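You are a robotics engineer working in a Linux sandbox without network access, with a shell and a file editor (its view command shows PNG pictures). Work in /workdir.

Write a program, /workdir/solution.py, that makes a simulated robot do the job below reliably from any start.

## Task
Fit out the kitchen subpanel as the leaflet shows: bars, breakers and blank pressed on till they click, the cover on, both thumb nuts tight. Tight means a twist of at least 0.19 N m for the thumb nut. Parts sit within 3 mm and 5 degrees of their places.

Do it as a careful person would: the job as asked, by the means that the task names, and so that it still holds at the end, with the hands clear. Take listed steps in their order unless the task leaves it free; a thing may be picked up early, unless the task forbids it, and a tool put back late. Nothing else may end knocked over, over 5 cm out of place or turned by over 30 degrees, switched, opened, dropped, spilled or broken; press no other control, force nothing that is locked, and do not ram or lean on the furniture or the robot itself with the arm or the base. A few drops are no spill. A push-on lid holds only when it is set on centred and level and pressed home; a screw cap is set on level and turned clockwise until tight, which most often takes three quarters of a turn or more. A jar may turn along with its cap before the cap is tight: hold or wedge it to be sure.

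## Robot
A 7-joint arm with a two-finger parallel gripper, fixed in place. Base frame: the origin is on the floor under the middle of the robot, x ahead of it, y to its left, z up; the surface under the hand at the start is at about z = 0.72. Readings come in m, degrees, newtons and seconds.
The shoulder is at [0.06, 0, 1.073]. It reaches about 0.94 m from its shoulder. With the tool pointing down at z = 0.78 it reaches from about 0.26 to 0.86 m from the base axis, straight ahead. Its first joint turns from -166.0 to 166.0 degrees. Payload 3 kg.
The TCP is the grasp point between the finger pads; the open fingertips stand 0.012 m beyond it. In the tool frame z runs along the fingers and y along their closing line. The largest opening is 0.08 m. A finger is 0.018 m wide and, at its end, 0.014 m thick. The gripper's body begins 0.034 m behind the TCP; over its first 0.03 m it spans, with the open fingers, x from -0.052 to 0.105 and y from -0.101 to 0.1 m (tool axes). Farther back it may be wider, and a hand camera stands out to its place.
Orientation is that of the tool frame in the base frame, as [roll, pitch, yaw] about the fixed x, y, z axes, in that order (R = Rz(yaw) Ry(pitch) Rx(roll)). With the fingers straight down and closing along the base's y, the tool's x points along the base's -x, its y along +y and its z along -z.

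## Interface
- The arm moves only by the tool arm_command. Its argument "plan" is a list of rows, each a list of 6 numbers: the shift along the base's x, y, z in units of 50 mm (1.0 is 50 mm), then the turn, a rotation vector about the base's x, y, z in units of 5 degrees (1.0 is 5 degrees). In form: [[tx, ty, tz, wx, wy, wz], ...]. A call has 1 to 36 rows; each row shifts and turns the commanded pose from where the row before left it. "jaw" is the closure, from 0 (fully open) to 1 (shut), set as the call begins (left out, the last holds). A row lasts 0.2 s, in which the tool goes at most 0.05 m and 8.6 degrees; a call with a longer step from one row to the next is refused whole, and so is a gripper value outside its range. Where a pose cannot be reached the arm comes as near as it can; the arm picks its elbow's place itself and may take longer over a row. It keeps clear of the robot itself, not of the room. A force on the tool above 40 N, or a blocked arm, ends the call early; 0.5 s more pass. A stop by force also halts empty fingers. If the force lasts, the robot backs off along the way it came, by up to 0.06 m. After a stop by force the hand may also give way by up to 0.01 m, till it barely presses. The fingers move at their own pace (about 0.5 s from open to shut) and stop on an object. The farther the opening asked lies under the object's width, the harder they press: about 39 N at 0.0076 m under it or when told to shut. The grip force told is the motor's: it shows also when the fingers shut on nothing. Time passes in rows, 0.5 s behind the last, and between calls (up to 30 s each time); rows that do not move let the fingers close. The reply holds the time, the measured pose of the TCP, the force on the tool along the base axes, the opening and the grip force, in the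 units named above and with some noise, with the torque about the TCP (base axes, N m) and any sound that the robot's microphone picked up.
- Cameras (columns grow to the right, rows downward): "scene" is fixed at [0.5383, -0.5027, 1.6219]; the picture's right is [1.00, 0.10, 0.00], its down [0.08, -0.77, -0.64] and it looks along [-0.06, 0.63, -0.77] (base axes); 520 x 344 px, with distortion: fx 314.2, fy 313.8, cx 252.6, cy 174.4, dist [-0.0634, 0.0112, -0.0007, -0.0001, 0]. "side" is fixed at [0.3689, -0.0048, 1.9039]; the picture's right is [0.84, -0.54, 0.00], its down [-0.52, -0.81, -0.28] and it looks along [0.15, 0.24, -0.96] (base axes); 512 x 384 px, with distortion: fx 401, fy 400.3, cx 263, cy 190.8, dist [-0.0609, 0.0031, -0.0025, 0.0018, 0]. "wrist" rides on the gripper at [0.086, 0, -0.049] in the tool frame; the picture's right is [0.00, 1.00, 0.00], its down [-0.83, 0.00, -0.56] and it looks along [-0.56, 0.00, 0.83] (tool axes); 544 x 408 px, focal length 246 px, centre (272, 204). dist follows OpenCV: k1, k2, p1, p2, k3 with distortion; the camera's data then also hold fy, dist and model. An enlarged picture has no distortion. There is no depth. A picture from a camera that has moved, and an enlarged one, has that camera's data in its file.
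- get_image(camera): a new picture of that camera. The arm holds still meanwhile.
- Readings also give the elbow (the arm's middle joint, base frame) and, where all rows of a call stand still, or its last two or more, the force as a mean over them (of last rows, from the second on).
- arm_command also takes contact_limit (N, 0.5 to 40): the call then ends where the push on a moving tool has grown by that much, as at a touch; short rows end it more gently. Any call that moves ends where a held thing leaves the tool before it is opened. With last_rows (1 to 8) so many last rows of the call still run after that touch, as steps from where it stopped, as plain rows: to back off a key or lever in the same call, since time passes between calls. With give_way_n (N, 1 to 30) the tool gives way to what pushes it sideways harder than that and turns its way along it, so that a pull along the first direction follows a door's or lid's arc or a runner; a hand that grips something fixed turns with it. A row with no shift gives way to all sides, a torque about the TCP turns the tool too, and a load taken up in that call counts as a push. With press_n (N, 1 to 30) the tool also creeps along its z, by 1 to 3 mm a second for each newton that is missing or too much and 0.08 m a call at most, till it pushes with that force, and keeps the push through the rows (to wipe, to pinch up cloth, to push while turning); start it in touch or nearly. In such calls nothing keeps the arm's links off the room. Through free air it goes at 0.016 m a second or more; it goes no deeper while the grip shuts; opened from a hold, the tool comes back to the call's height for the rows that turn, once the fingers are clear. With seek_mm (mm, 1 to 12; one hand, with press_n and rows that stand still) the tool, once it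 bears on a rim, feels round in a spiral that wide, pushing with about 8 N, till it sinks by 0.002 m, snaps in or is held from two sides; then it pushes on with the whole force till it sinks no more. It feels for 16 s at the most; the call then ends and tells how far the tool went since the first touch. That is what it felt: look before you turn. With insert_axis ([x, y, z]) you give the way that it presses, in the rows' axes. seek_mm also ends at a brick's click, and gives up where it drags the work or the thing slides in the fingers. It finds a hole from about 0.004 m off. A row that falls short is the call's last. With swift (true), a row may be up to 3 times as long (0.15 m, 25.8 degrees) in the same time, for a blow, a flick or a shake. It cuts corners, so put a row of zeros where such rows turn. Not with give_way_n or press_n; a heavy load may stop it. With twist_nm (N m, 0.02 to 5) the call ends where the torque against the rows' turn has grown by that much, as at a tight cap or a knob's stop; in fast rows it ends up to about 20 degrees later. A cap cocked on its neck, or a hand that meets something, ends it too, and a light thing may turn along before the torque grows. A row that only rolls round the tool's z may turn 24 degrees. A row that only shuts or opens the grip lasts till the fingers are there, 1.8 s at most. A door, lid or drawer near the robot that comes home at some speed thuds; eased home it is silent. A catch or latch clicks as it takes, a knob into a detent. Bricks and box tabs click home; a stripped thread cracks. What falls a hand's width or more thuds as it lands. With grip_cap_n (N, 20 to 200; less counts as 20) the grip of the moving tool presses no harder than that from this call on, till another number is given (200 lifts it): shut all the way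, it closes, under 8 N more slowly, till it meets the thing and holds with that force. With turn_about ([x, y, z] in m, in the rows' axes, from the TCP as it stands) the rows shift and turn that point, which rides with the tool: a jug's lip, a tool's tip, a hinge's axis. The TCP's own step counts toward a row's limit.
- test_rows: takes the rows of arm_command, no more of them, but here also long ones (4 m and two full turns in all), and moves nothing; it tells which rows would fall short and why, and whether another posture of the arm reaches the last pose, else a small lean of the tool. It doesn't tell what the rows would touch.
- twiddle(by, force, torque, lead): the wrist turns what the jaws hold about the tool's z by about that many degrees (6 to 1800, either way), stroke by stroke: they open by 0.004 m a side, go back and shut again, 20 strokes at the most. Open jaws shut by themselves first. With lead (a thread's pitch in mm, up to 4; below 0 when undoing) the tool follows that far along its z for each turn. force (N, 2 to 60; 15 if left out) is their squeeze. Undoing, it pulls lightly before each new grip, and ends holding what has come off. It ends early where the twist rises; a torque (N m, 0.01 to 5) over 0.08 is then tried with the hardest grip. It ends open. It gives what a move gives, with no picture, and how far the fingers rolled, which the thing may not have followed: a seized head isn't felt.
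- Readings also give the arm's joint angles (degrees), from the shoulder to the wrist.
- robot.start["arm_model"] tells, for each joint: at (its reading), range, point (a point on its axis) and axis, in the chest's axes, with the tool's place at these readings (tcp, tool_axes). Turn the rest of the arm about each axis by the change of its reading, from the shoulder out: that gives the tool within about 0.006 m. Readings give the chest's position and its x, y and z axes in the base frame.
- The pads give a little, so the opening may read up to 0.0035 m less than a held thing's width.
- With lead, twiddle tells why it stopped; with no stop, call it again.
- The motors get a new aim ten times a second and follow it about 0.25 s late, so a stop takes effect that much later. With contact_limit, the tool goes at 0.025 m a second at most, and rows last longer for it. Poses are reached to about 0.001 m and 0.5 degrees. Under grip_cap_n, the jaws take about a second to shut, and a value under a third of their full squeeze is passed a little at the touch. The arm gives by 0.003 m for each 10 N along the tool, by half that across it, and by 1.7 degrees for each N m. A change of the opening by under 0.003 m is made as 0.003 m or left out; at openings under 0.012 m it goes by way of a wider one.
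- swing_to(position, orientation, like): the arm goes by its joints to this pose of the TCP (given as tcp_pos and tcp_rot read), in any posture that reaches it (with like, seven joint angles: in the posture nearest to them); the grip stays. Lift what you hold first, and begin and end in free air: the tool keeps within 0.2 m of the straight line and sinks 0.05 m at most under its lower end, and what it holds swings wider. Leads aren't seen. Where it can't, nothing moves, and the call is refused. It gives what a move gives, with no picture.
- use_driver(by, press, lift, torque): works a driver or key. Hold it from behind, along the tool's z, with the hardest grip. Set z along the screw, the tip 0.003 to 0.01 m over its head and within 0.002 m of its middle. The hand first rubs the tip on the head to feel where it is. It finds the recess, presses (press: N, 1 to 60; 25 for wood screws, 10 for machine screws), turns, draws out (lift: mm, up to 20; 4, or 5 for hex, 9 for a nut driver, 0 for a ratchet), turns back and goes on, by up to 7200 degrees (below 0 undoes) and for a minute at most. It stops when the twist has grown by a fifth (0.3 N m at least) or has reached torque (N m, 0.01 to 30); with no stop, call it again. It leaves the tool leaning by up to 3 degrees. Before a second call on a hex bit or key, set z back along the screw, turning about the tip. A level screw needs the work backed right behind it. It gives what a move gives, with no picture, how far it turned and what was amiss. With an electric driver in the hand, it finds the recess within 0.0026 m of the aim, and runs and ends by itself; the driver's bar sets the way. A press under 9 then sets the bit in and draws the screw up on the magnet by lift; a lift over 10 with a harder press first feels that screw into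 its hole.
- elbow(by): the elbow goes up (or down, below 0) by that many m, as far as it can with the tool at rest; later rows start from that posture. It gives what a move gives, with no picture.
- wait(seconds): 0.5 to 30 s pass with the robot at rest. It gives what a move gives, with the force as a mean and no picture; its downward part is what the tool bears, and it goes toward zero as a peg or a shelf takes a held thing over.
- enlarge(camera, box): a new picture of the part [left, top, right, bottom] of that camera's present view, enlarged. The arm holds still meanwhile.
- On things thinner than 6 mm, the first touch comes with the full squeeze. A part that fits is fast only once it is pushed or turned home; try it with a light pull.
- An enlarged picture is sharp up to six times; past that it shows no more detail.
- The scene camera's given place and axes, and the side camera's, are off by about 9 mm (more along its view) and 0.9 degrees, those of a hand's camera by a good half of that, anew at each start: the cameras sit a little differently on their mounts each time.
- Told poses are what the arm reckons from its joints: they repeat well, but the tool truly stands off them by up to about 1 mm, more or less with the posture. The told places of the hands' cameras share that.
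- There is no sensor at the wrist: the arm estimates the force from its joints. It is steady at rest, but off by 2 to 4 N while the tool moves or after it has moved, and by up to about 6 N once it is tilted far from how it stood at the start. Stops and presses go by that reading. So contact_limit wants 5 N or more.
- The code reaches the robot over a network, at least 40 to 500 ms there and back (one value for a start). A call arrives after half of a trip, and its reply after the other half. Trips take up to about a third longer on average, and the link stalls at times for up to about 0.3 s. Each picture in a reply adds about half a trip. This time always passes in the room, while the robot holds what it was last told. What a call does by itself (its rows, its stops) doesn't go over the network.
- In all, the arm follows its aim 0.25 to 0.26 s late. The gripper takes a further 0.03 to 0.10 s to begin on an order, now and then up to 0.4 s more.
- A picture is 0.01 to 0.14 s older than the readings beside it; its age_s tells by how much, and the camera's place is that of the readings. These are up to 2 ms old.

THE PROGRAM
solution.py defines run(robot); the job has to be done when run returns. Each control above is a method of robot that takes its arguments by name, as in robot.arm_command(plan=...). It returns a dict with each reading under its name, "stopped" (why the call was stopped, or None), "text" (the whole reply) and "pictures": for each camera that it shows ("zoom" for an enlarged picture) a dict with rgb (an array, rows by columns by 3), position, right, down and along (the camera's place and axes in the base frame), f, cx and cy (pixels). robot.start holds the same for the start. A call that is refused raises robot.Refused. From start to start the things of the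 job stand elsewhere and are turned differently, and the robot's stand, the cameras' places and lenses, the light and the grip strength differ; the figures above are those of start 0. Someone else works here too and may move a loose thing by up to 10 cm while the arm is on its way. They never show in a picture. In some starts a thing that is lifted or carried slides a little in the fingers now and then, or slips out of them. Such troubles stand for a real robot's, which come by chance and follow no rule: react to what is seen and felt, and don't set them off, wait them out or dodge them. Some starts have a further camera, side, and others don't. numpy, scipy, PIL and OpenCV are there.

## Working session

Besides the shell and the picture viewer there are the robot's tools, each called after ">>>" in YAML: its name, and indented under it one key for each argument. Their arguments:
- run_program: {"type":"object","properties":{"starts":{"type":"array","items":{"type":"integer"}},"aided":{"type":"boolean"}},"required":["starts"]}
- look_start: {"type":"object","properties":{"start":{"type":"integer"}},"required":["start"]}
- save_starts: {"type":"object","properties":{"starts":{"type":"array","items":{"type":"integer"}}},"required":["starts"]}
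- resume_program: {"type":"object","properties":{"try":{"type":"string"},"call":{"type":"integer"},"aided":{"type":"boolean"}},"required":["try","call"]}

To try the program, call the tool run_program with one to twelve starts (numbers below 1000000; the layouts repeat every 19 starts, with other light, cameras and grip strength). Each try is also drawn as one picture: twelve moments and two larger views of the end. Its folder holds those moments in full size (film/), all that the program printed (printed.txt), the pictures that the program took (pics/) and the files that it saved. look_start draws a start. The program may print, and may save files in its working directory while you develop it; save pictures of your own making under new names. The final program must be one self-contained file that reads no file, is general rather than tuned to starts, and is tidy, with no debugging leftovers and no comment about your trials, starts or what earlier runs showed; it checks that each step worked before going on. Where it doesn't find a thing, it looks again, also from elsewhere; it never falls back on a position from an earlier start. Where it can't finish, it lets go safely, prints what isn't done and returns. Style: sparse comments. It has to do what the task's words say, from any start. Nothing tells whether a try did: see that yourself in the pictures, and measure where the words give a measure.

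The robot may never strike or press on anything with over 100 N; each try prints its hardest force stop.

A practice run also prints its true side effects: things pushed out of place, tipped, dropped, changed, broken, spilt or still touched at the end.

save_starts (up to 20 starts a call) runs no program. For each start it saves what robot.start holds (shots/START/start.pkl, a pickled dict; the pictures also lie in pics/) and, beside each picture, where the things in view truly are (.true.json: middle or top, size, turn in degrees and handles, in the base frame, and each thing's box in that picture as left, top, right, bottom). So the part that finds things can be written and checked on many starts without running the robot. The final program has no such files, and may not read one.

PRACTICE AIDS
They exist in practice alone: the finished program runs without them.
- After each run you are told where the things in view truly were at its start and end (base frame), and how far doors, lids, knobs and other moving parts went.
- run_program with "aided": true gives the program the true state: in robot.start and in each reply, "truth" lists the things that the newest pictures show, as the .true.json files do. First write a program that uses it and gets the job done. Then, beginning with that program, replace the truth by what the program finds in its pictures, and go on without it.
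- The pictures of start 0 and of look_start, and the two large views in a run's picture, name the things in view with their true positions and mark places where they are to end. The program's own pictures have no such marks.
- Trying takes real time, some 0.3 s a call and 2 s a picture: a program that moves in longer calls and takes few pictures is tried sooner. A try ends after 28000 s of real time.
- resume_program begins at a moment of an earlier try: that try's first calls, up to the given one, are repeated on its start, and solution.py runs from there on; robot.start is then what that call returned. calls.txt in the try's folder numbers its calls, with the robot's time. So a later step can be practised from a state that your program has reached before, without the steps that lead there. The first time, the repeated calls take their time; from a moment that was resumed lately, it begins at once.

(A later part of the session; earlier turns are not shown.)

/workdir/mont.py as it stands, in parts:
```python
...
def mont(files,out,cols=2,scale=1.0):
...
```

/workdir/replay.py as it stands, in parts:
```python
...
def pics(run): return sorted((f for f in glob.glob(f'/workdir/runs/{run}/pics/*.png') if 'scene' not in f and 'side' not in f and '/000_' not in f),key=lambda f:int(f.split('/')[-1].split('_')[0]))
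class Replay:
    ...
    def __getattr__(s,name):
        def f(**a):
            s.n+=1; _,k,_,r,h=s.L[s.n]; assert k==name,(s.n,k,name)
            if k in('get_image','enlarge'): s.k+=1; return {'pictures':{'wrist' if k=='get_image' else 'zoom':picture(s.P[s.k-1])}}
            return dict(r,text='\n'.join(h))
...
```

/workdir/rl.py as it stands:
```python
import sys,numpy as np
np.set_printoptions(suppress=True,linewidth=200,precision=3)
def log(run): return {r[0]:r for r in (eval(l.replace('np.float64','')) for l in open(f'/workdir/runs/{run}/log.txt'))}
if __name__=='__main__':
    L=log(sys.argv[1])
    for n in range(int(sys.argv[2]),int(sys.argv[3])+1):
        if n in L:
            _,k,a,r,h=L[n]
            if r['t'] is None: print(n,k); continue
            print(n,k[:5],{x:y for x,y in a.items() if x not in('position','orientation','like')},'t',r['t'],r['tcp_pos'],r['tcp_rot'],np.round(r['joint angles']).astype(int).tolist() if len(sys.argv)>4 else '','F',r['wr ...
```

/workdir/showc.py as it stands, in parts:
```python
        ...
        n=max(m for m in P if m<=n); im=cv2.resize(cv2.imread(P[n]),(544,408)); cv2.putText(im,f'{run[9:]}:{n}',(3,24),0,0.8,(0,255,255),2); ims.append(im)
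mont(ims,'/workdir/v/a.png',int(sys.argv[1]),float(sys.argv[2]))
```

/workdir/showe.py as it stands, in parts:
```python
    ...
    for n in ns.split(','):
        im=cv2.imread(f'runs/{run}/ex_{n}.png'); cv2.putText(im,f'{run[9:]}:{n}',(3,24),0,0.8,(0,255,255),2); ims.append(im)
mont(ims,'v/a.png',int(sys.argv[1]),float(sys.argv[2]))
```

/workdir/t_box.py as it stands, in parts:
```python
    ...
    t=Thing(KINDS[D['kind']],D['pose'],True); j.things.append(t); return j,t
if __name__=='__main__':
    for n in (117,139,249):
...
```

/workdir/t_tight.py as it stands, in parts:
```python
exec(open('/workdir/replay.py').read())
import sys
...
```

```bash
cd /workdir; cat src/d_seek.py src/f_world.py
```

```text
# ---------------------------------------------------------------- finding things by their tones

def ramp(v, zero, one):
    return ((v - zero) / (one - zero)).clip(0, 1)


def bench_colour(pixels, percentile):
    """The colour of the bench top among the pixels, to undo the camera's cast and brightness."""
    r, g, b = pixels.T.astype(np.float32)
    warmth = (r - b) / (r + 1)
    woody = (r > g) & (g > b) & (r > 70) & (warmth < 0.6)
    return np.median(pixels[woody & (warmth > np.percentile(warmth[woody], percentile))], 0)


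def tone_maps(rgb, wood):
    """Per pixel, how much (0 to 255) it looks like each tone."""
    rgb = cv2.GaussianBlur(rgb.astype(np.float32), (0, 0), 0.6)
    gain = np.float32([1.0, 0.83, 0.62] / wood)
    glare = ramp(rgb.max(2, keepdims=True), 235, 255)
    hue, sat, val = cv2.split(cv2.cvtColor(rgb * (gain * (1 - glare) + gain.mean() * glare), cv2.COLOR_RGB2HSV))

    def band(centre, full, none):
        return ramp(abs(wrap(hue - centre)), none, full)

    lit = ramp(val, 0.15, 0.28)
    maps = {
        WOOD: band(33, 9, 18) * ramp(sat, 0.16, 0.26) * ramp(sat, 0.62, 0.52) * ramp(val, 0.3, 0.5),
        DARK: np.maximum(ramp(val, 0.62, 0.42) * ramp(sat, 0.42, 0.26), ramp(val, 0.26, 0.16)),
        RED: band(0, 9, 17) * ramp(sat, 0.35, 0.55) * lit,
        BLUE: band(220, 20, 35) * ramp(sat, 0.25, 0.42) * lit,
        GREEN: band(128, 30, 50) * ramp(sat, 0.2, 0.35) * lit,
        YELLOW: band(50, 8, 15) * ramp(sat, 0.42, 0.58) * ramp(val, 0.3, 0.5),
        COPPER: band(20, 7, 14) * ramp(sat, 0.44, 0.58) * lit,
        BRASS: np.maximum(band(42, 11, 19) * ramp(sat, 0.52, 0.66) * lit,
                          band(54, 10, 16) * ramp(sat, 0.06, 0.15) * ramp(val, 1.1, 1.25)),
        WHITE: ramp(sat, 0.24, 0.14) * ramp(val, 0.75, 1.0),
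        GREY: ramp(sat, 0.24, 0.14) * ramp(val, 0.3, 0.45)}
    maps[DULL] = np.maximum(maps[DARK], maps[GREY])
    return np.dstack([(maps[tone] * 255).astype(np.uint8) for tone in range(len(maps))])


def look_up(view, points, tones):
    uv = view.project(points)
    column, row = np.moveaxis(uv.round().astype(int).clip(0, view.size - 1), -1, 0)
    return view.maps[row, column, tones] / 255, view.inside(uv)


def ring_round(corners, directions, margin):
    """Points just outside the corners, two for each direction."""
    outer = corners[(corners @ directions.T).argmax(0)]
    return np.vstack([outer, (outer + np.roll(outer, 1, 0)) / 2]) + np.vstack([directions, directions]) * margin


def likeness(views, kind, T, others, offsets=np.zeros((1, 3)), ground=None):
    """How well the tones in the views fit a part at T, for each offset. Bare bench should show round it."""
    shape = kind.shape
    points, tones = shape.spots, shape.tones
    if ground is not None:
        margin = (7 if kind in BARS else 4) * MM + 0.06 * shape.radius
        halo = ring_round(apply(T, shape.corners), circle(0, 0, 0, 1, 24), margin)
        halo[:, 2] = ground
        points, tones = np.vstack([points, apply(inv(T), halo)]), np.r_[tones, np.full(48, WOOD)]
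    world = apply(T, points)
    groups, mirrors = np.unique(tones), np.zeros(len(tones), bool)
    if kind is NEUTRAL_BAR:  # its sides mirror the bench
        mirrors[:len(shape.spots)] = shape.normals @ T[2, :3] < 0.5
    total, count = np.zeros((len(offsets), len(groups))), np.zeros((len(offsets), len(groups)))
    for view in views:
        eye = apply(inv(T), view.pose[:3, 3])
        facing = np.ones(len(points))
        facing[:len(shape.spots)] = (unit(eye - shape.spots) * shape.normals).sum(1)
        index = np.flatnonzero((facing > 0.15) & ~mirrors)
        index = index[~shape.hides(points[index], eye, -0.05 * MM)]
        index = index[~view.blocked(world[index], others)]
        value, inside = look_up(view, world[index] + offsets[:, None], tones[index])
        if kind is NEUTRAL_BAR:
            value -= 2.5 * (tones[index] == WOOD) * look_up(view, world[index] + offsets[:, None], GREY)[0]
        member = (tones[index, None] == groups) * facing[index, None]
        total += (value * inside) @ member
        count += inside @ member
    weight = np.where(groups == WOOD, 0.6, 1.0)
    shown = count / (count + 1.5) if kind in BARS else np.ones_like(count)
    return (total / (count + 1.5)) @ weight / ((0.3 + 0.7 * shown) @ weight)


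def anchors(view, kind, others, ground):
    """Places at which the view shows much of the kind's tone, with their strength."""
    scale = view.f / max(view.pose[2, 3] - ground, 0.05)
    sigma = kind.blur * scale
    shrink = max(1.0, sigma / 2)
    tone = view.maps[..., kind.tone] / np.float32(255)
    tone = cv2.resize(tone, None, fx=1 / shrink, fy=1 / shrink, interpolation=cv2.INTER_AREA)
    near, far = (cv2.GaussianBlur(tone, (0, 0), k * sigma / shrink, borderType=cv2.BORDER_REPLICATE) for k in (1, 4))
    tone = near - far if kind.tone in (GREY, DARK) else near
    floor = 0.03 if kind is PANEL else 0.2
    rows, columns = np.nonzero((tone >= cv2.dilate(tone, np.ones((7, 7)))) & (tone > floor))
    height = np.median(kind.shape.spots[kind.shape.tones == kind.tone, 2])
    places = view.on_plane((np.c_[columns, rows] + 0.5) * shrink - 0.5, ground + (height if len(kind.rests) == 1 else 0.02))
    free = ~view.blocked(places, others)
    return list(zip(tone[rows, columns][free], [view] * free.sum(), places[free]))


def settle(views, kind, T, others, ground, reaches):
    """Fits a part at its height and tilt; gives how well it fits (0 to 1) and its pose. Ground is None off the bench."""
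    T, agreement = fit_part(views, kind, T, slack(10, 1, 0.3, 10), reaches, others)
    score = 0.65 * likeness(views, kind, T, others, ground=ground)[0] + 0.35 * agreement
    return score, T if ground is None else raised(T, max(0.0, ground - 0.5 * MM - kind.lowest(T)))


def showing(views, place, others, count):
    """The views that show a place largest."""
    place = np.array([place])
    good = [v for v in views if v.inside(v.project(place), 10)[0] and not v.blocked(place + [0, 0, 0.01], others)[0]]
    return sorted(good, key=lambda v: np.linalg.norm(place - v.pose[:3, 3]) ** 2 / v.f)[:count]


def hub(kind):
    """The middle of a patch of the tone by which a kind is sought."""
    coloured = kind.shape.spots[kind.shape.tones == kind.tone]
    return (coloured[coloured[:, 1] > 0] if kind is COVER else coloured).mean(0)


def poses_near(views, kind, place, others, ground):
    """The best poses of a part whose tone shows at place."""
    shape = kind.shape
    stride = shape.radius / 14 if shape.radius > 0.1 else 4 * MM
    steps = np.arange(-4, 5) * stride
    offsets = np.array([(x, y, 0) for x in steps for y in steps])
    period = 360 if kind is COVER else kind.period
    trials = []
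    for rest, yaw in itertools.product(kind.rests, np.arange(0, period, 6 if shape.radius > 0.1 else 12)):
        T = raised(spin(EZ, yaw) @ rest, ground)
        T[:2, 3] += place[:2] - apply(T, hub(kind))[:2]
        scores = likeness(views[:2], kind, T, others, offsets, ground)
        trials.append((scores.max(), shift(*offsets[scores.argmax()]) @ T))
    trials.sort(key=lambda trial: -trial[0])
    chosen = []
    for score, T in trials:
        if score > max(0.35, trials[0][0] - 0.12) and len(chosen) < 4 and all(apart(T, U)[1] > 20 for U in chosen):
            chosen.append(T)
    reaches = (16, 10, 6, 4, 2, 1) if shape.radius > 0.1 else (5, 3, 2, 1)
    return [settle(views, kind, T, others, ground, reaches) for T in chosen]


def toggle_shows(views, kind, T):
    """How dark the views are where the toggle of a breaker at T would be."""
    toggle, values = kind.shape.solids[2], []
    spots = [(p, n) for p, n in toggle.surface(1.5 * MM) if p[2] > 0.062]
    points, normals = np.array(spots).transpose(1, 0, 2)
    for view in views:
        facing = (unit(apply(inv(T), view.pose[:3, 3]) - points) * normals).sum(1) > 0.2
        world = apply(T, points[facing])
        value, inside = look_up(view, world[~view.blocked(world, [(kind.shape, T)])], DARK)
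        values += list(value[inside])
    return np.sum(values) / (len(values) + 2)


def holes_show(views, T, others):
    """How far the views speak for (up to 0.6) or against the dark holes of a bar at T."""
    holes = [(x, 5.8 * s, 14, 0, s, 0) for x in np.arange(-4, 5) * 11 for s in (1, -1)]
    holes += [(x, 0, 0, 0, 0, -1) for x in (-40, 40)]
    points, normals = np.hsplit(np.array(holes, float), 2)
    contrasts = [0.0] * 6
    for view in views:
        world = apply(T, points * MM)
        shown = (unit(view.pose[:3, 3] - world) * (normals @ T[:3, :3].T)).sum(1) > 0.3
        shown &= view.inside(view.project(world), 8) & ~view.blocked(world, others)
        if shown.any():
            uv = view.project(world[shown] + np.outer([0, -5.5, 5.5], T[:3, 0] * MM)[:, None])
            hole, *beside = sample(view.smooth, uv).mean(2)
            contrasts += list(ramp(hole / np.minimum(*beside), 1, 0.9) - 0.4)
    return np.mean(contrasts)


def centred(kind, rest):
    """A resting part with its middle over the origin."""
    return shift(*-apply(rest, kind.shape.centre)[:2]) @ rest


def polish(views, kind, T, others, ground):
    """Refits a part, minding that a bar looks alike along its length and a breaker from both ends."""
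    guesses = [T]
    if kind in BARS:
        middle = shift(*apply(T, kind.shape.centre)[:2], ground) @ spin(EZ, heading(T[:3, 0]))
        guesses = [middle @ shift(x=d * MM) @ spin(EZ, yaw) @ centred(kind, kind.rests[rest])
                   for d in (0, -5, 5, -11, 11, -17, 17, -23, 23) for rest, yaw in ((0, 0), (1, 0), (1, 180))]
    reaches = (10, 6, 4, 2, 1, 0.6) if kind is COVER else (4, 2.5, 1.5, 1, 0.6)
    score, T = max((settle(views, kind, U, others, ground, reaches) for U in guesses),
                   key=lambda f: f[0] + (0.25 * holes_show(views, f[1], others) if kind in BARS else 0))
    if kind in BREAKERS:
        turned = settle(views, kind, T @ spin(EZ, 180), others, ground, (1.5, 1, 0.6))
        return max((score, T), turned, key=lambda f: f[0] + 0.5 * toggle_shows(views, kind, f[1]))
    return score, T


def overlaps(kind, T, others):
    inner = apply(T, kind.shape.centre + 0.7 * (kind.shape.spots - kind.shape.centre))
    return any((shape.depth(apply(inv(U), inner)) < 0).mean() > 0.05 for shape, U in others)


def seek(views, kind, others, ground, wanted=1, allowed=lambda place: True):
    """Up to wanted parts of a kind in the views, as (score, pose), best first."""
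    leads = [a for v in views for a in anchors(v, kind, others, ground) if allowed(a[2])]
    places = np.array([place for _, _, place in leads]).reshape(-1, 3)
    reach = max(0.015, kind.shape.radius / 3)
    strengths = np.array([strength for strength, _, _ in leads])
    support = [strength + 0.3 * np.sqrt(strengths[np.linalg.norm(places - place, axis=1) < reach].sum())
               for strength, _, place in leads]
    tried, found = [], []
    for i in np.argsort(support)[::-1]:
        _, view, place = leads[i]
        if len(tried) < 5 + 4 * wanted and all(np.linalg.norm(place - p) > reach for p in tried):
            tried.append(place)
            best = [view] + [v for v in showing(views, place, others, 3) if v is not view][:2]
            for _, T in poses_near(best, kind, place, others, ground):
                middle = apply(T, kind.shape.centre)
                if allowed(middle) and not overlaps(kind, T, others):
                    found.append(settle(showing(views, middle, others, 6) or best, kind, T, others, ground, (2, 1)))
    chosen = []
    for score, T in sorted(found, key=lambda f: -f[0]):
        if score > 0.4 and not overlaps(kind, T, [(kind.shape, U) for _, U in chosen]):
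            chosen.append((score, T))
    return chosen[:wanted]


def find_leaflet(views, panel):
    """The leaflet stands behind the panel and roughly faces the way it does. Its foot is told by paper meeting wood."""
    def border(out):
        foot = [(x, -out) for x in np.linspace(-200, 200, 21)]
        sides = [(x, s) for x in (-210 - out, 210 + out) for s in np.linspace(10, 100, 10)]
        return np.array([(x, s * (0.475 if s > 0 else 1), 0.88 * max(s, 0)) for x, s in foot + sides]) * MM

    points, tones = np.vstack([border(-8), border(8)]), np.repeat([WHITE, WOOD], 41)
    grid = np.array([(x, y, 0) for x in np.arange(-0.42, 0.43, 0.01) for y in np.arange(0.13, 0.42, 0.008)])
    offsets, trials = grid @ panel[:3, :3].T, []
    views = showing(views, apply(panel, [0, 0.25, 0]), [], 4) or views
    for yaw in np.arange(-25, 26, 2.5):
        T = panel @ spin(EZ, yaw)
        spots = apply(T, points) + offsets[:, None]
        values, inside = np.array([look_up(view, spots, tones) for view in views]).swapaxes(0, 1)
        means = (values * inside).sum(0) / (inside.sum(0) + 0.3)
        scores = (means[:, :41] * means[:, 41:]).mean(1)
        trials.append((scores.max(), shift(*offsets[scores.argmax()]) @ T))
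    best = max(trials, key=lambda trial: trial[0])[1]
    T = settle(views, LEAFLET, best, [(PANEL.bulk, panel)], panel[2, 3], (8, 6, 4, 2))[1]
    return T if apart(T, best)[0] < 0.02 and apart(T, best)[1] < 4 else best


# ---------------------------------------------------------------- what stands on the bench

CLEAR = 22 * MM


def between(first, last, degrees):
    return np.linspace(first, last, int(abs(last - first).max() / degrees) + 2)


class Thing:
    """A part is astray while it is not known to lie on the bench in one of its usual ways."""

    def __init__(self, kind, pose, astray=False):
        self.kind, self.pose, self.astray = kind, pose, astray
        self.fitted = self.confirmed = self.steady = False

    @property
    def centre(self):
        return apply(self.pose, self.kind.shape.centre)

    @property
    def rest(self):
        return int(np.argmax([R[2, :3] @ self.pose[2, :3] for R in self.kind.rests]))


class Obstacles:
    """Tells how much room the hand, a held part and the arm have."""

    def __init__(self, bodies, panel):
        self.points = np.vstack([apply(T, shape.cloud) for shape, T in bodies])
        self.tree, self.to_bench = cKDTree(self.points), inv(panel)

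    def room(self, shape, T, most):
        near = self.points[self.tree.query_ball_point(apply(T, shape.centre), shape.radius + most)]
        return shape.distance(apply(inv(T), near), most)

    def overhead(self, shape, T):
        """Height over the bench, or distance from the wall if that is less."""
        corners = apply(self.to_bench @ T, shape.corners)
        return min(corners[:, 2].min(), BENCH[1, 1] - corners[:, 1].max())

    def hand_room(self, tool, gap, most):
        """The fingers may come close to the bench."""
        rooms = [self.room(shape, T, most) for shape, T in fingers(tool, gap) + [(PALM, tool)]]
        low = min(self.overhead(shape, T) for shape, T in fingers(tool, gap))
        return min(rooms + [self.overhead(PALM, tool), most if low > MM else low - MM])

    def arm_room(self, joints):
        """For the joint places of one posture."""
        balls = np.vstack([np.linspace(joints[3], joints[4], 7), (joints[4] + joints[6]) / 2])
        local = apply(self.to_bench, balls)
        nearest = self.tree.query(balls, distance_upper_bound=0.2)[0]
        return np.min([nearest, local[:, 2], BENCH[1, 1] - local[:, 1]]) - 0.075


class Mover:
    """Knows where things are and takes the arm between them."""

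    def __init__(self, robot):
        self.arm = Arm(robot)
        self.linkage = self.arm.linkage
        self.panel, self.things = None, []
        self.held, self.in_hand, self.width = None, None, 0.0

    @property
    def ground(self):
        return self.panel[2, 3]

    def bodies(self, *without):
        rest = [t for t in self.things if t is not self.held and t not in without]
        return [(PANEL.bulk, self.panel)] + [(t.kind.bulk, t.pose) for t in rest]

    def obstacles(self, *without):
        return Obstacles(self.bodies(*without) + [(STAND, UPRIGHT), (PRONGS, self.panel)], self.panel)

    def leeway(self, obstacles, tool, joints, most):
        """How much room the hand, what it holds and the arm have, up to most."""
        rooms = [obstacles.hand_room(tool, self.arm.gap, most), obstacles.arm_room(joints)]
        if self.held:
            shape, T = self.held.kind.bulk, tool @ self.in_hand
            rooms += [obstacles.room(shape, T, most), obstacles.overhead(shape, T)]
        return min(rooms)

    def is_free(self, obstacles, first, last, margin):
        """Whether the joints can turn evenly from one posture to another."""
        tools, joints, _ = self.linkage.forward(between(first, last, 3 * margin / CLEAR))
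        return all(self.leeway(obstacles, T, j, margin) >= margin for T, j in zip(tools, joints))

    def ladder(self, obstacles, T, start=None):
        """The poses above T that the hand can rise to in a straight line, as (pose, posture, room)."""
        out, best = unit((T[:3, 3] - self.linkage.shoulder) * [1, 1, 0]), []
        lifts = np.arange(0, max(self.ground + 0.3 - T[2, 3], 0.05), 0.025)
        for slope in (0, 0.25, -0.25, 0.5, -0.5):
            poses = [shift(*(lift * (EZ + slope * out))) @ T for lift in lifts]
            postures, reached = self.linkage.solve(poses, start)
            reached[0] |= start is not None
            rungs = []
            for pose, posture, joints, fine in zip(poses, postures, self.linkage.forward(postures)[1], reached):
                room = self.leeway(obstacles, pose, joints, CLEAR)
                if not fine or (rungs and room < min(rungs[0][2] - 2 * MM, CLEAR / 2)):
                    break
                rungs.append((pose, posture, room))
            best = max(best, rungs, key=lambda way: len(way) - 1.5 * (way is rungs and slope != 0))
            if len(best) >= min(len(lifts), 6):
                break
        return best

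    def overhead(self, posture):
        """A posture high over the bench, turned like the given one."""
        tool = self.linkage.forward(posture)[0][0]
        return np.array([self.linkage.bearing(tool[:3, 3]), -12, 0, 126, 0, 66, posture[6]])

    def detours(self, first, last):
        """Lists of postures by which to go over the things between two postures."""
        over = [self.overhead(first), self.overhead(last)]
        middle = np.mean(over, 0)
        yield from ([np.mean(over + [first, last], 0)], [middle], over)
        for shoulder, elbow in ((-10, -12), (-4, -20), (-14, 0)):
            lift = np.array([0, shoulder, 0, elbow, 0, 0, 0])
            yield from ([first + lift, middle], [middle, last + lift], [first + lift, *over, last + lift])

    def route(self, goal):
        """Where to rise to, the postures to pass through, where to come down from, and the room on the way."""
        obstacles = self.obstacles()
        ladders = self.ladder(obstacles, self.arm.aim, self.arm.q), self.ladder(obstacles, goal)
        if not all(ladders):
            raise NoWay('the place is out of reach')
        for margin in (CLEAR, CLEAR / 2, CLEAR / 5):
            ups, downs = ([rung for rung in rungs if rung[2] >= margin] for rungs in ladders)
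            if not (ups and downs):
                continue
            heights = self.ground + np.array([0, 0.1, 0.13, 0.16, 0.19, 0.23, 0.28])
            pairs = [[min(rungs, key=lambda rung: abs(rung[0][2, 3] - z)) for rungs in (ups, downs)] for z in heights]
            tried = []
            for up, down in pairs:
                if (id(up), id(down)) not in tried and self.is_free(obstacles, up[1], down[1], margin):
                    return up[0], [down[1]], down[0], margin
                tried.append((id(up), id(down)))
            for up, down in (pairs[3], pairs[-1]):
                for via in self.detours(up[1], down[1]):
                    path = [up[1]] + via + [down[1]]
                    if all(self.is_free(obstacles, a, b, margin) for a, b in zip(path, path[1:])):
                        return up[0], path[1:], down[0], margin
        raise NoWay('there is no free way')

    def edge_along(self, goal, posture):
        """Like the arm's swing, but slowly and by feel where there is little room."""
        arm, obstacles, path = self.arm, self.obstacles(), between(self.arm.q, posture, 1)[1:]
        tools, joints, _ = self.linkage.forward(path)
        tools[-1] = goal
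        tight = [self.leeway(obstacles, T, j, CLEAR / 2) < CLEAR / 2 for T, j in zip(tools, joints)]
        for slow, stretch in itertools.groupby(range(len(path)), tight.__getitem__):
            stretch = list(stretch)
            if arm.follow(tools[stretch], contact_limit=15) if slow else arm.swing(tools[stretch[-1]], path[stretch[-1]]):
                break
        return arm.reply['stopped']

    def travel(self, goal):
        """Up, across and down to goal, no higher than is needed."""
        arm = self.arm
        start, postures, end, margin = self.route(goal)
        stopped = apart(start, arm.aim)[0] > MM and arm.follow([start])
        swing = self.edge_along if margin < CLEAR / 2 or apart(start, arm.tool)[0] > 5 * MM else arm.swing
        for posture, T in zip(postures, list(self.linkage.forward(postures)[0][:-1]) + [end]):
            stopped = stopped or swing(T, posture)
        stopped = stopped or (apart(end, goal)[0] > 0.1 * MM and arm.follow([goal]))
        if stopped or apart(arm.tool, goal)[0] > 5 * MM:
            raise Trouble(f'the arm did not arrive ({stopped})')
```

```bash
cd /workdir; ls runs/042_start2005/pics | grep png | tail -42 | head -10; cat > showu.py <<'EOF'
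exec(open('/workdir/replay.py').read())
import sys
def callpics(run):
    L=[l.split() for l in open(f'/workdir/runs/{run}/calls.txt')]
    ns=[int(l[0]) for l in L if l[-1] in('get_image','enlarge')]
    return dict(zip(ns,pics(run)))
if __name__=='__main__':
    ims=[]
    for arg in sys.argv[3:]:
        run,ns=arg.split(':'); P=callpics(run)
        for n in eval('['+ns+']'):
            n=max(m for m in P if m<=n); im=cv2.resize(cv2.imread(P[n]),(544,408)); cv2.putText(im,f'{run[9:]}:{n}',(3,24),0,0.8,(0,255,255),2); ims.append(im)
    mont(ims,'/workdir/v/a.png',int(sys.argv[1]),float(sys.argv[2]))
EOF
python3 showu.py 3 1 042_start2005:351,352,356,359,360,363
```

```text
366_zoom.png
372_wrist.png
373_zoom.png
376_wrist.png
384_zoom.png
387_zoom.png
396_wrist.png
397_zoom.png
401_wrist.png
404_wrist.png
```

View /workdir/v/a.png

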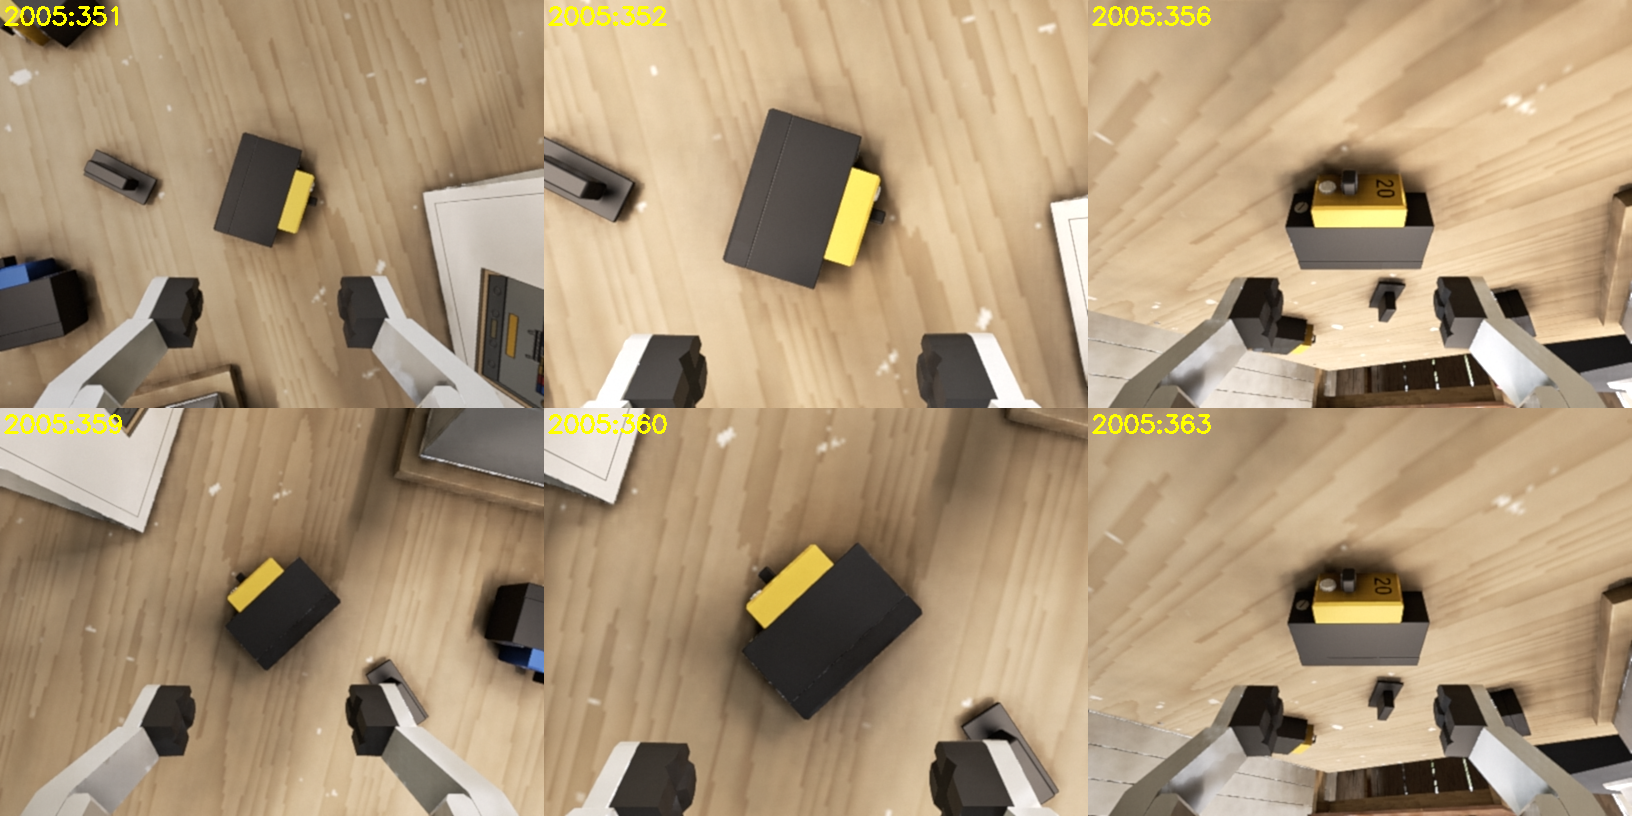

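```bash
cd /workdir; grep -n "" runs/042_start2008/calls.txt | sed -n 95,200p | awk '{print $1,$2,$4}' | cut -d: -f2 | paste -sd' ' | fold -w 200; cat src/e_arm.py | sed -n 60,183p
```

```text
95 180.3 get_image 96 181.0 enlarge 97 183.0 arm_command 98 186.4 swing_to 99 186.5 get_image 100 188.0 arm_command 101 188.8 arm_command 102 191.4 arm_command 103 193.0 arm_command 104 196.8 arm_comm
and 105 198.2 arm_command 106 199.6 arm_command 107 201.8 swing_to 108 201.9 get_image 109 202.5 enlarge 110 204.5 arm_command 111 206.4 swing_to 112 206.5 get_image 113 207.4 arm_command 114 210.0 ar
m_command 115 211.4 arm_command 116 212.8 arm_command 117 213.7 arm_command 118 216.0 swing_to 119 218.3 swing_to 120 218.4 enlarge 121 224.6 arm_command 122 226.4 arm_command 123 228.6 swing_to 124 2
28.7 get_image 125 233.3 swing_to 126 233.4 get_image 127 238.4 arm_command 128 241.3 swing_to 129 244.2 swing_to 130 244.3 enlarge 131 246.8 swing_to 132 246.9 get_image 133 248.9 swing_to 134 249.0 
enlarge 135 251.6 swing_to 136 251.7 enlarge 137 254.2 swing_to 138 254.3 get_image 139 256.4 swing_to 140 256.5 get_image 141 258.1 swing_to 142 258.2 get_image 143 261.1 swing_to 144 261.2 enlarge 1
45 264.5 swing_to 146 266.4 swing_to 147 266.5 get_image 148 268.4 swing_to 149 268.5 enlarge 150 271.1 swing_to 151 271.2 enlarge 152 284.9 swing_to 153 285.0 get_image 154 287.0 swing_to 155 287.1 e
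nlarge 156 289.5 swing_to 157 289.6 enlarge 158 293.0 swing_to 159 293.1 get_image 160 295.7 swing_to 161 295.8 get_image 162 297.4 swing_to 163 297.6 get_image 164 299.7 swing_to 165 299.8 get_image 
166 301.8 swing_to 167 301.9 get_image 168 303.8 swing_to 169 303.9 get_image 170 305.3 swing_to 171 305.4 get_image 172 307.6 swing_to 173 307.6 get_image 174 309.6 swing_to 175 309.7 get_image 176 3
13.1 swing_to 177 316.4 swing_to 178 316.5 get_image 179 323.3 arm_command 180 327.0 swing_to 181 330.6 swing_to 182 330.7 enlarge 183 333.2 swing_to 184 333.3 get_image 185 335.3 swing_to 186 335.4 e
nlarge 187 338.0 swing_to 188 338.1 enlarge 189 340.6 swing_to 190 340.8 get_image 191 342.8 swing_to 192 342.9 get_image 193 344.6 swing_to 194 344.7 get_image 195 347.6 swing_to 196 347.7 enlarge 19
7 350.6 swing_to 198 352.5 swing_to 199 352.6 get_image 200 354.9 swing_to
            q = (q + np.degrees(step[..., 0]).clip(-12, 12)).clip(*limits.T)
        return q, np.linalg.norm(error, axis=1) < 0.5 * MM

    def strain(self, postures):
        """How far (degrees) postures come within 20 degrees of the ends of the joints' ranges."""
        return (20 - np.minimum(postures - self.limits[:, 0], self.limits[:, 1] - postures)).clip(0).sum(-1)

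    def bearing(self, point):
        return heading(point - self.shoulder)


class Arm:
    """The robot's controls, in terms of tool poses."""

    def __init__(self, robot):
        self.robot, self.linkage, self.mount = robot, Linkage(robot.start), np.eye(4)
        self.snaps = self.pops = 0
        self.note(robot.start)
        self.aim = self.tool
        picture = robot.start['pictures']['wrist']
        self.camera = inv(self.tool) @ View(picture, self.tool, self.gap, self.mount).told
        self.frame_size = np.array(picture['rgb'].shape[1::-1])
        self.focal = picture['f']

    def note(self, reply):
        self.reply = reply
        self.tool = frame(Rotation.from_euler('xyz', reply['tcp_rot'], degrees=True).as_matrix(), reply['tcp_pos'])
        self.q, self.gap = np.array(reply['joint angles']), reply['finger_gap']
        self.force = np.array(reply.get('mean force', reply['wrist_force']))
        heard = ''.join(line for line in reply['text'].splitlines() if line.startswith('heard'))
        self.snaps, self.pops = self.snaps + heard.count('snap'), self.pops + heard.count('pop')
        if reply['stopped']:
            self.aim = self.tool
        return reply['stopped']

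    def command(self, rows, **options):
        try:
            return self.note(self.robot.arm_command(plan=rows, **options))
        except self.robot.Refused as refusal:
            self.aim = self.tool
            raise Trouble(f'a move was refused ({refusal})')

    def follow(self, poses, stride=0.035, roll=7.0, rest=0, gap=None, **options):
        """Sets the jaws to gap and goes through the poses in straight lines. Gives the reason if it is stopped."""
        rows = []
        if gap is not None:
            rows, options['jaw'] = [[0.0] * 6] * 3, float(np.clip(1 - gap / OPEN, 0, 1))
        for T in poses:
            move = T[:3, 3] - self.aim[:3, 3]
            swing = Rotation.from_matrix(T[:3, :3] @ self.aim[:3, :3].T).as_rotvec(degrees=True)
            only_rolls = np.linalg.norm(move) < 1e-6 and np.linalg.norm(np.cross(swing, T[:3, 2])) < 1e-3
            count = int(max(np.linalg.norm(move) / stride, np.linalg.norm(swing) / (roll if only_rolls else 7))) + 1
            rows += [np.r_[move / 0.05 / count, swing / 5 / count].tolist()] * count
            self.aim = T
        rows += [[0.0] * 6] * rest
        for i in range(0, len(rows), 36):
            if self.command(rows[i:i + 36], **options):
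                break
        return self.reply['stopped']

    def feel(self, goal, limit, near):
        """Goes to goal unless it touches. The force is an estimate, so a touch that is not near goal is tried again."""
        for extra in (0, 5):
            if not self.follow([goal], contact_limit=limit + extra) or apart(self.tool, goal)[0] < near:
                break
        return self.reply['stopped']

    def swing(self, goal, posture):
        """Goes to a pose with all joints turning evenly, in stages."""
        stages = int((abs(posture - self.q) / [45, 45, 45, 60, 90, 90, 170]).max()) + 1
        path = np.linspace(self.q, posture, stages + 1)[1:]
        for q, T in zip(path, list(self.linkage.forward(path)[0][:-1]) + [goal]):
            angles = Rotation.from_matrix(T[:3, :3]).as_euler('xyz', degrees=True)
            try:
                reply = self.robot.swing_to(position=T[:3, 3].tolist(), orientation=angles.tolist(), like=q.tolist())
                self.aim = T
                self.note(reply)
            except self.robot.Refused:
                self.follow(self.linkage.forward(np.linspace(self.q, q, 12)[1:])[0])
            if self.reply['stopped']:
                break
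        return self.reply['stopped']

    def press(self, force, **options):
        """Pushes straight down. The arm gives under the push, so its aim then lies below it."""
        if not self.command([[0.0] * 6] * 6, press_n=force, insert_axis=[0, 0, -1], **options):
            self.aim = raised(self.tool, -max(0.0, self.force[2]) * 0.3 * MM)

    def ease(self):
        """Takes the push off the hand, and any marked sideways strain."""
        strain = (self.force - self.force.clip(-4, 4)) * [1, 1, 0]
        self.follow([shift(*strain * 0.15 * MM) @ self.tool])

    def jaws(self, gap):
        self.follow([], gap=gap)

    def pinch_softly(self):
        """Lets the hand centre itself on a thing that may be jammed, before the jaws shut fully."""
        self.command([[0.0] * 6] * 8, jaw=1.0, grip_cap_n=20, give_way_n=8)
        self.aim = self.tool
        self.command([[0.0] * 6], grip_cap_n=200)

    def gaze(self, target, distance, yaw, tilt=0.0, roll=0.0):
        """The tool pose from which the camera looks at target."""
        T = spin(EZ, yaw) @ spin(EY, tilt) @ spin(EX, roll) @ DOWN
        return shift(*(target - apply(T @ self.camera, [0, 0, distance]))) @ T

    def view(self, around=None):
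        """A picture; enlarged to just hold the points around, if these are given."""
        zoom = 1.0
        if around is not None:
            local = apply(inv(self.tool @ self.camera @ self.mount), around)
            uv = (self.focal * local[:, :2] / local[:, 2:].clip(0.01) + self.frame_size / 2).clip(0, self.frame_size)
            zoom = min(4.0, (self.frame_size / (np.ptp(uv, axis=0) + 1)).min())
        if zoom < 1.2:
            picture = self.robot.get_image(camera='wrist')['pictures']['wrist']
        else:
            half = self.frame_size / zoom / 2
            middle = ((uv.min(0) + uv.max(0)) / 2).clip(half, self.frame_size - half)
            corners = np.r_[middle - half, middle + half].round().astype(int).tolist()
            picture = self.robot.enlarge(camera='wrist', box=corners)['pictures']['zoom']
        view = View(picture, self.tool, self.gap, self.mount)
        view.tool = self.tool = view.told @ inv(self.camera)
        return view
```

```bash
cd /workdir; python3 showu.py 4 0.8 042_start2008:112,120,124,126,130,132,134,136,138,140,142,144,147,149,151,153
```

```text
(no output)
```

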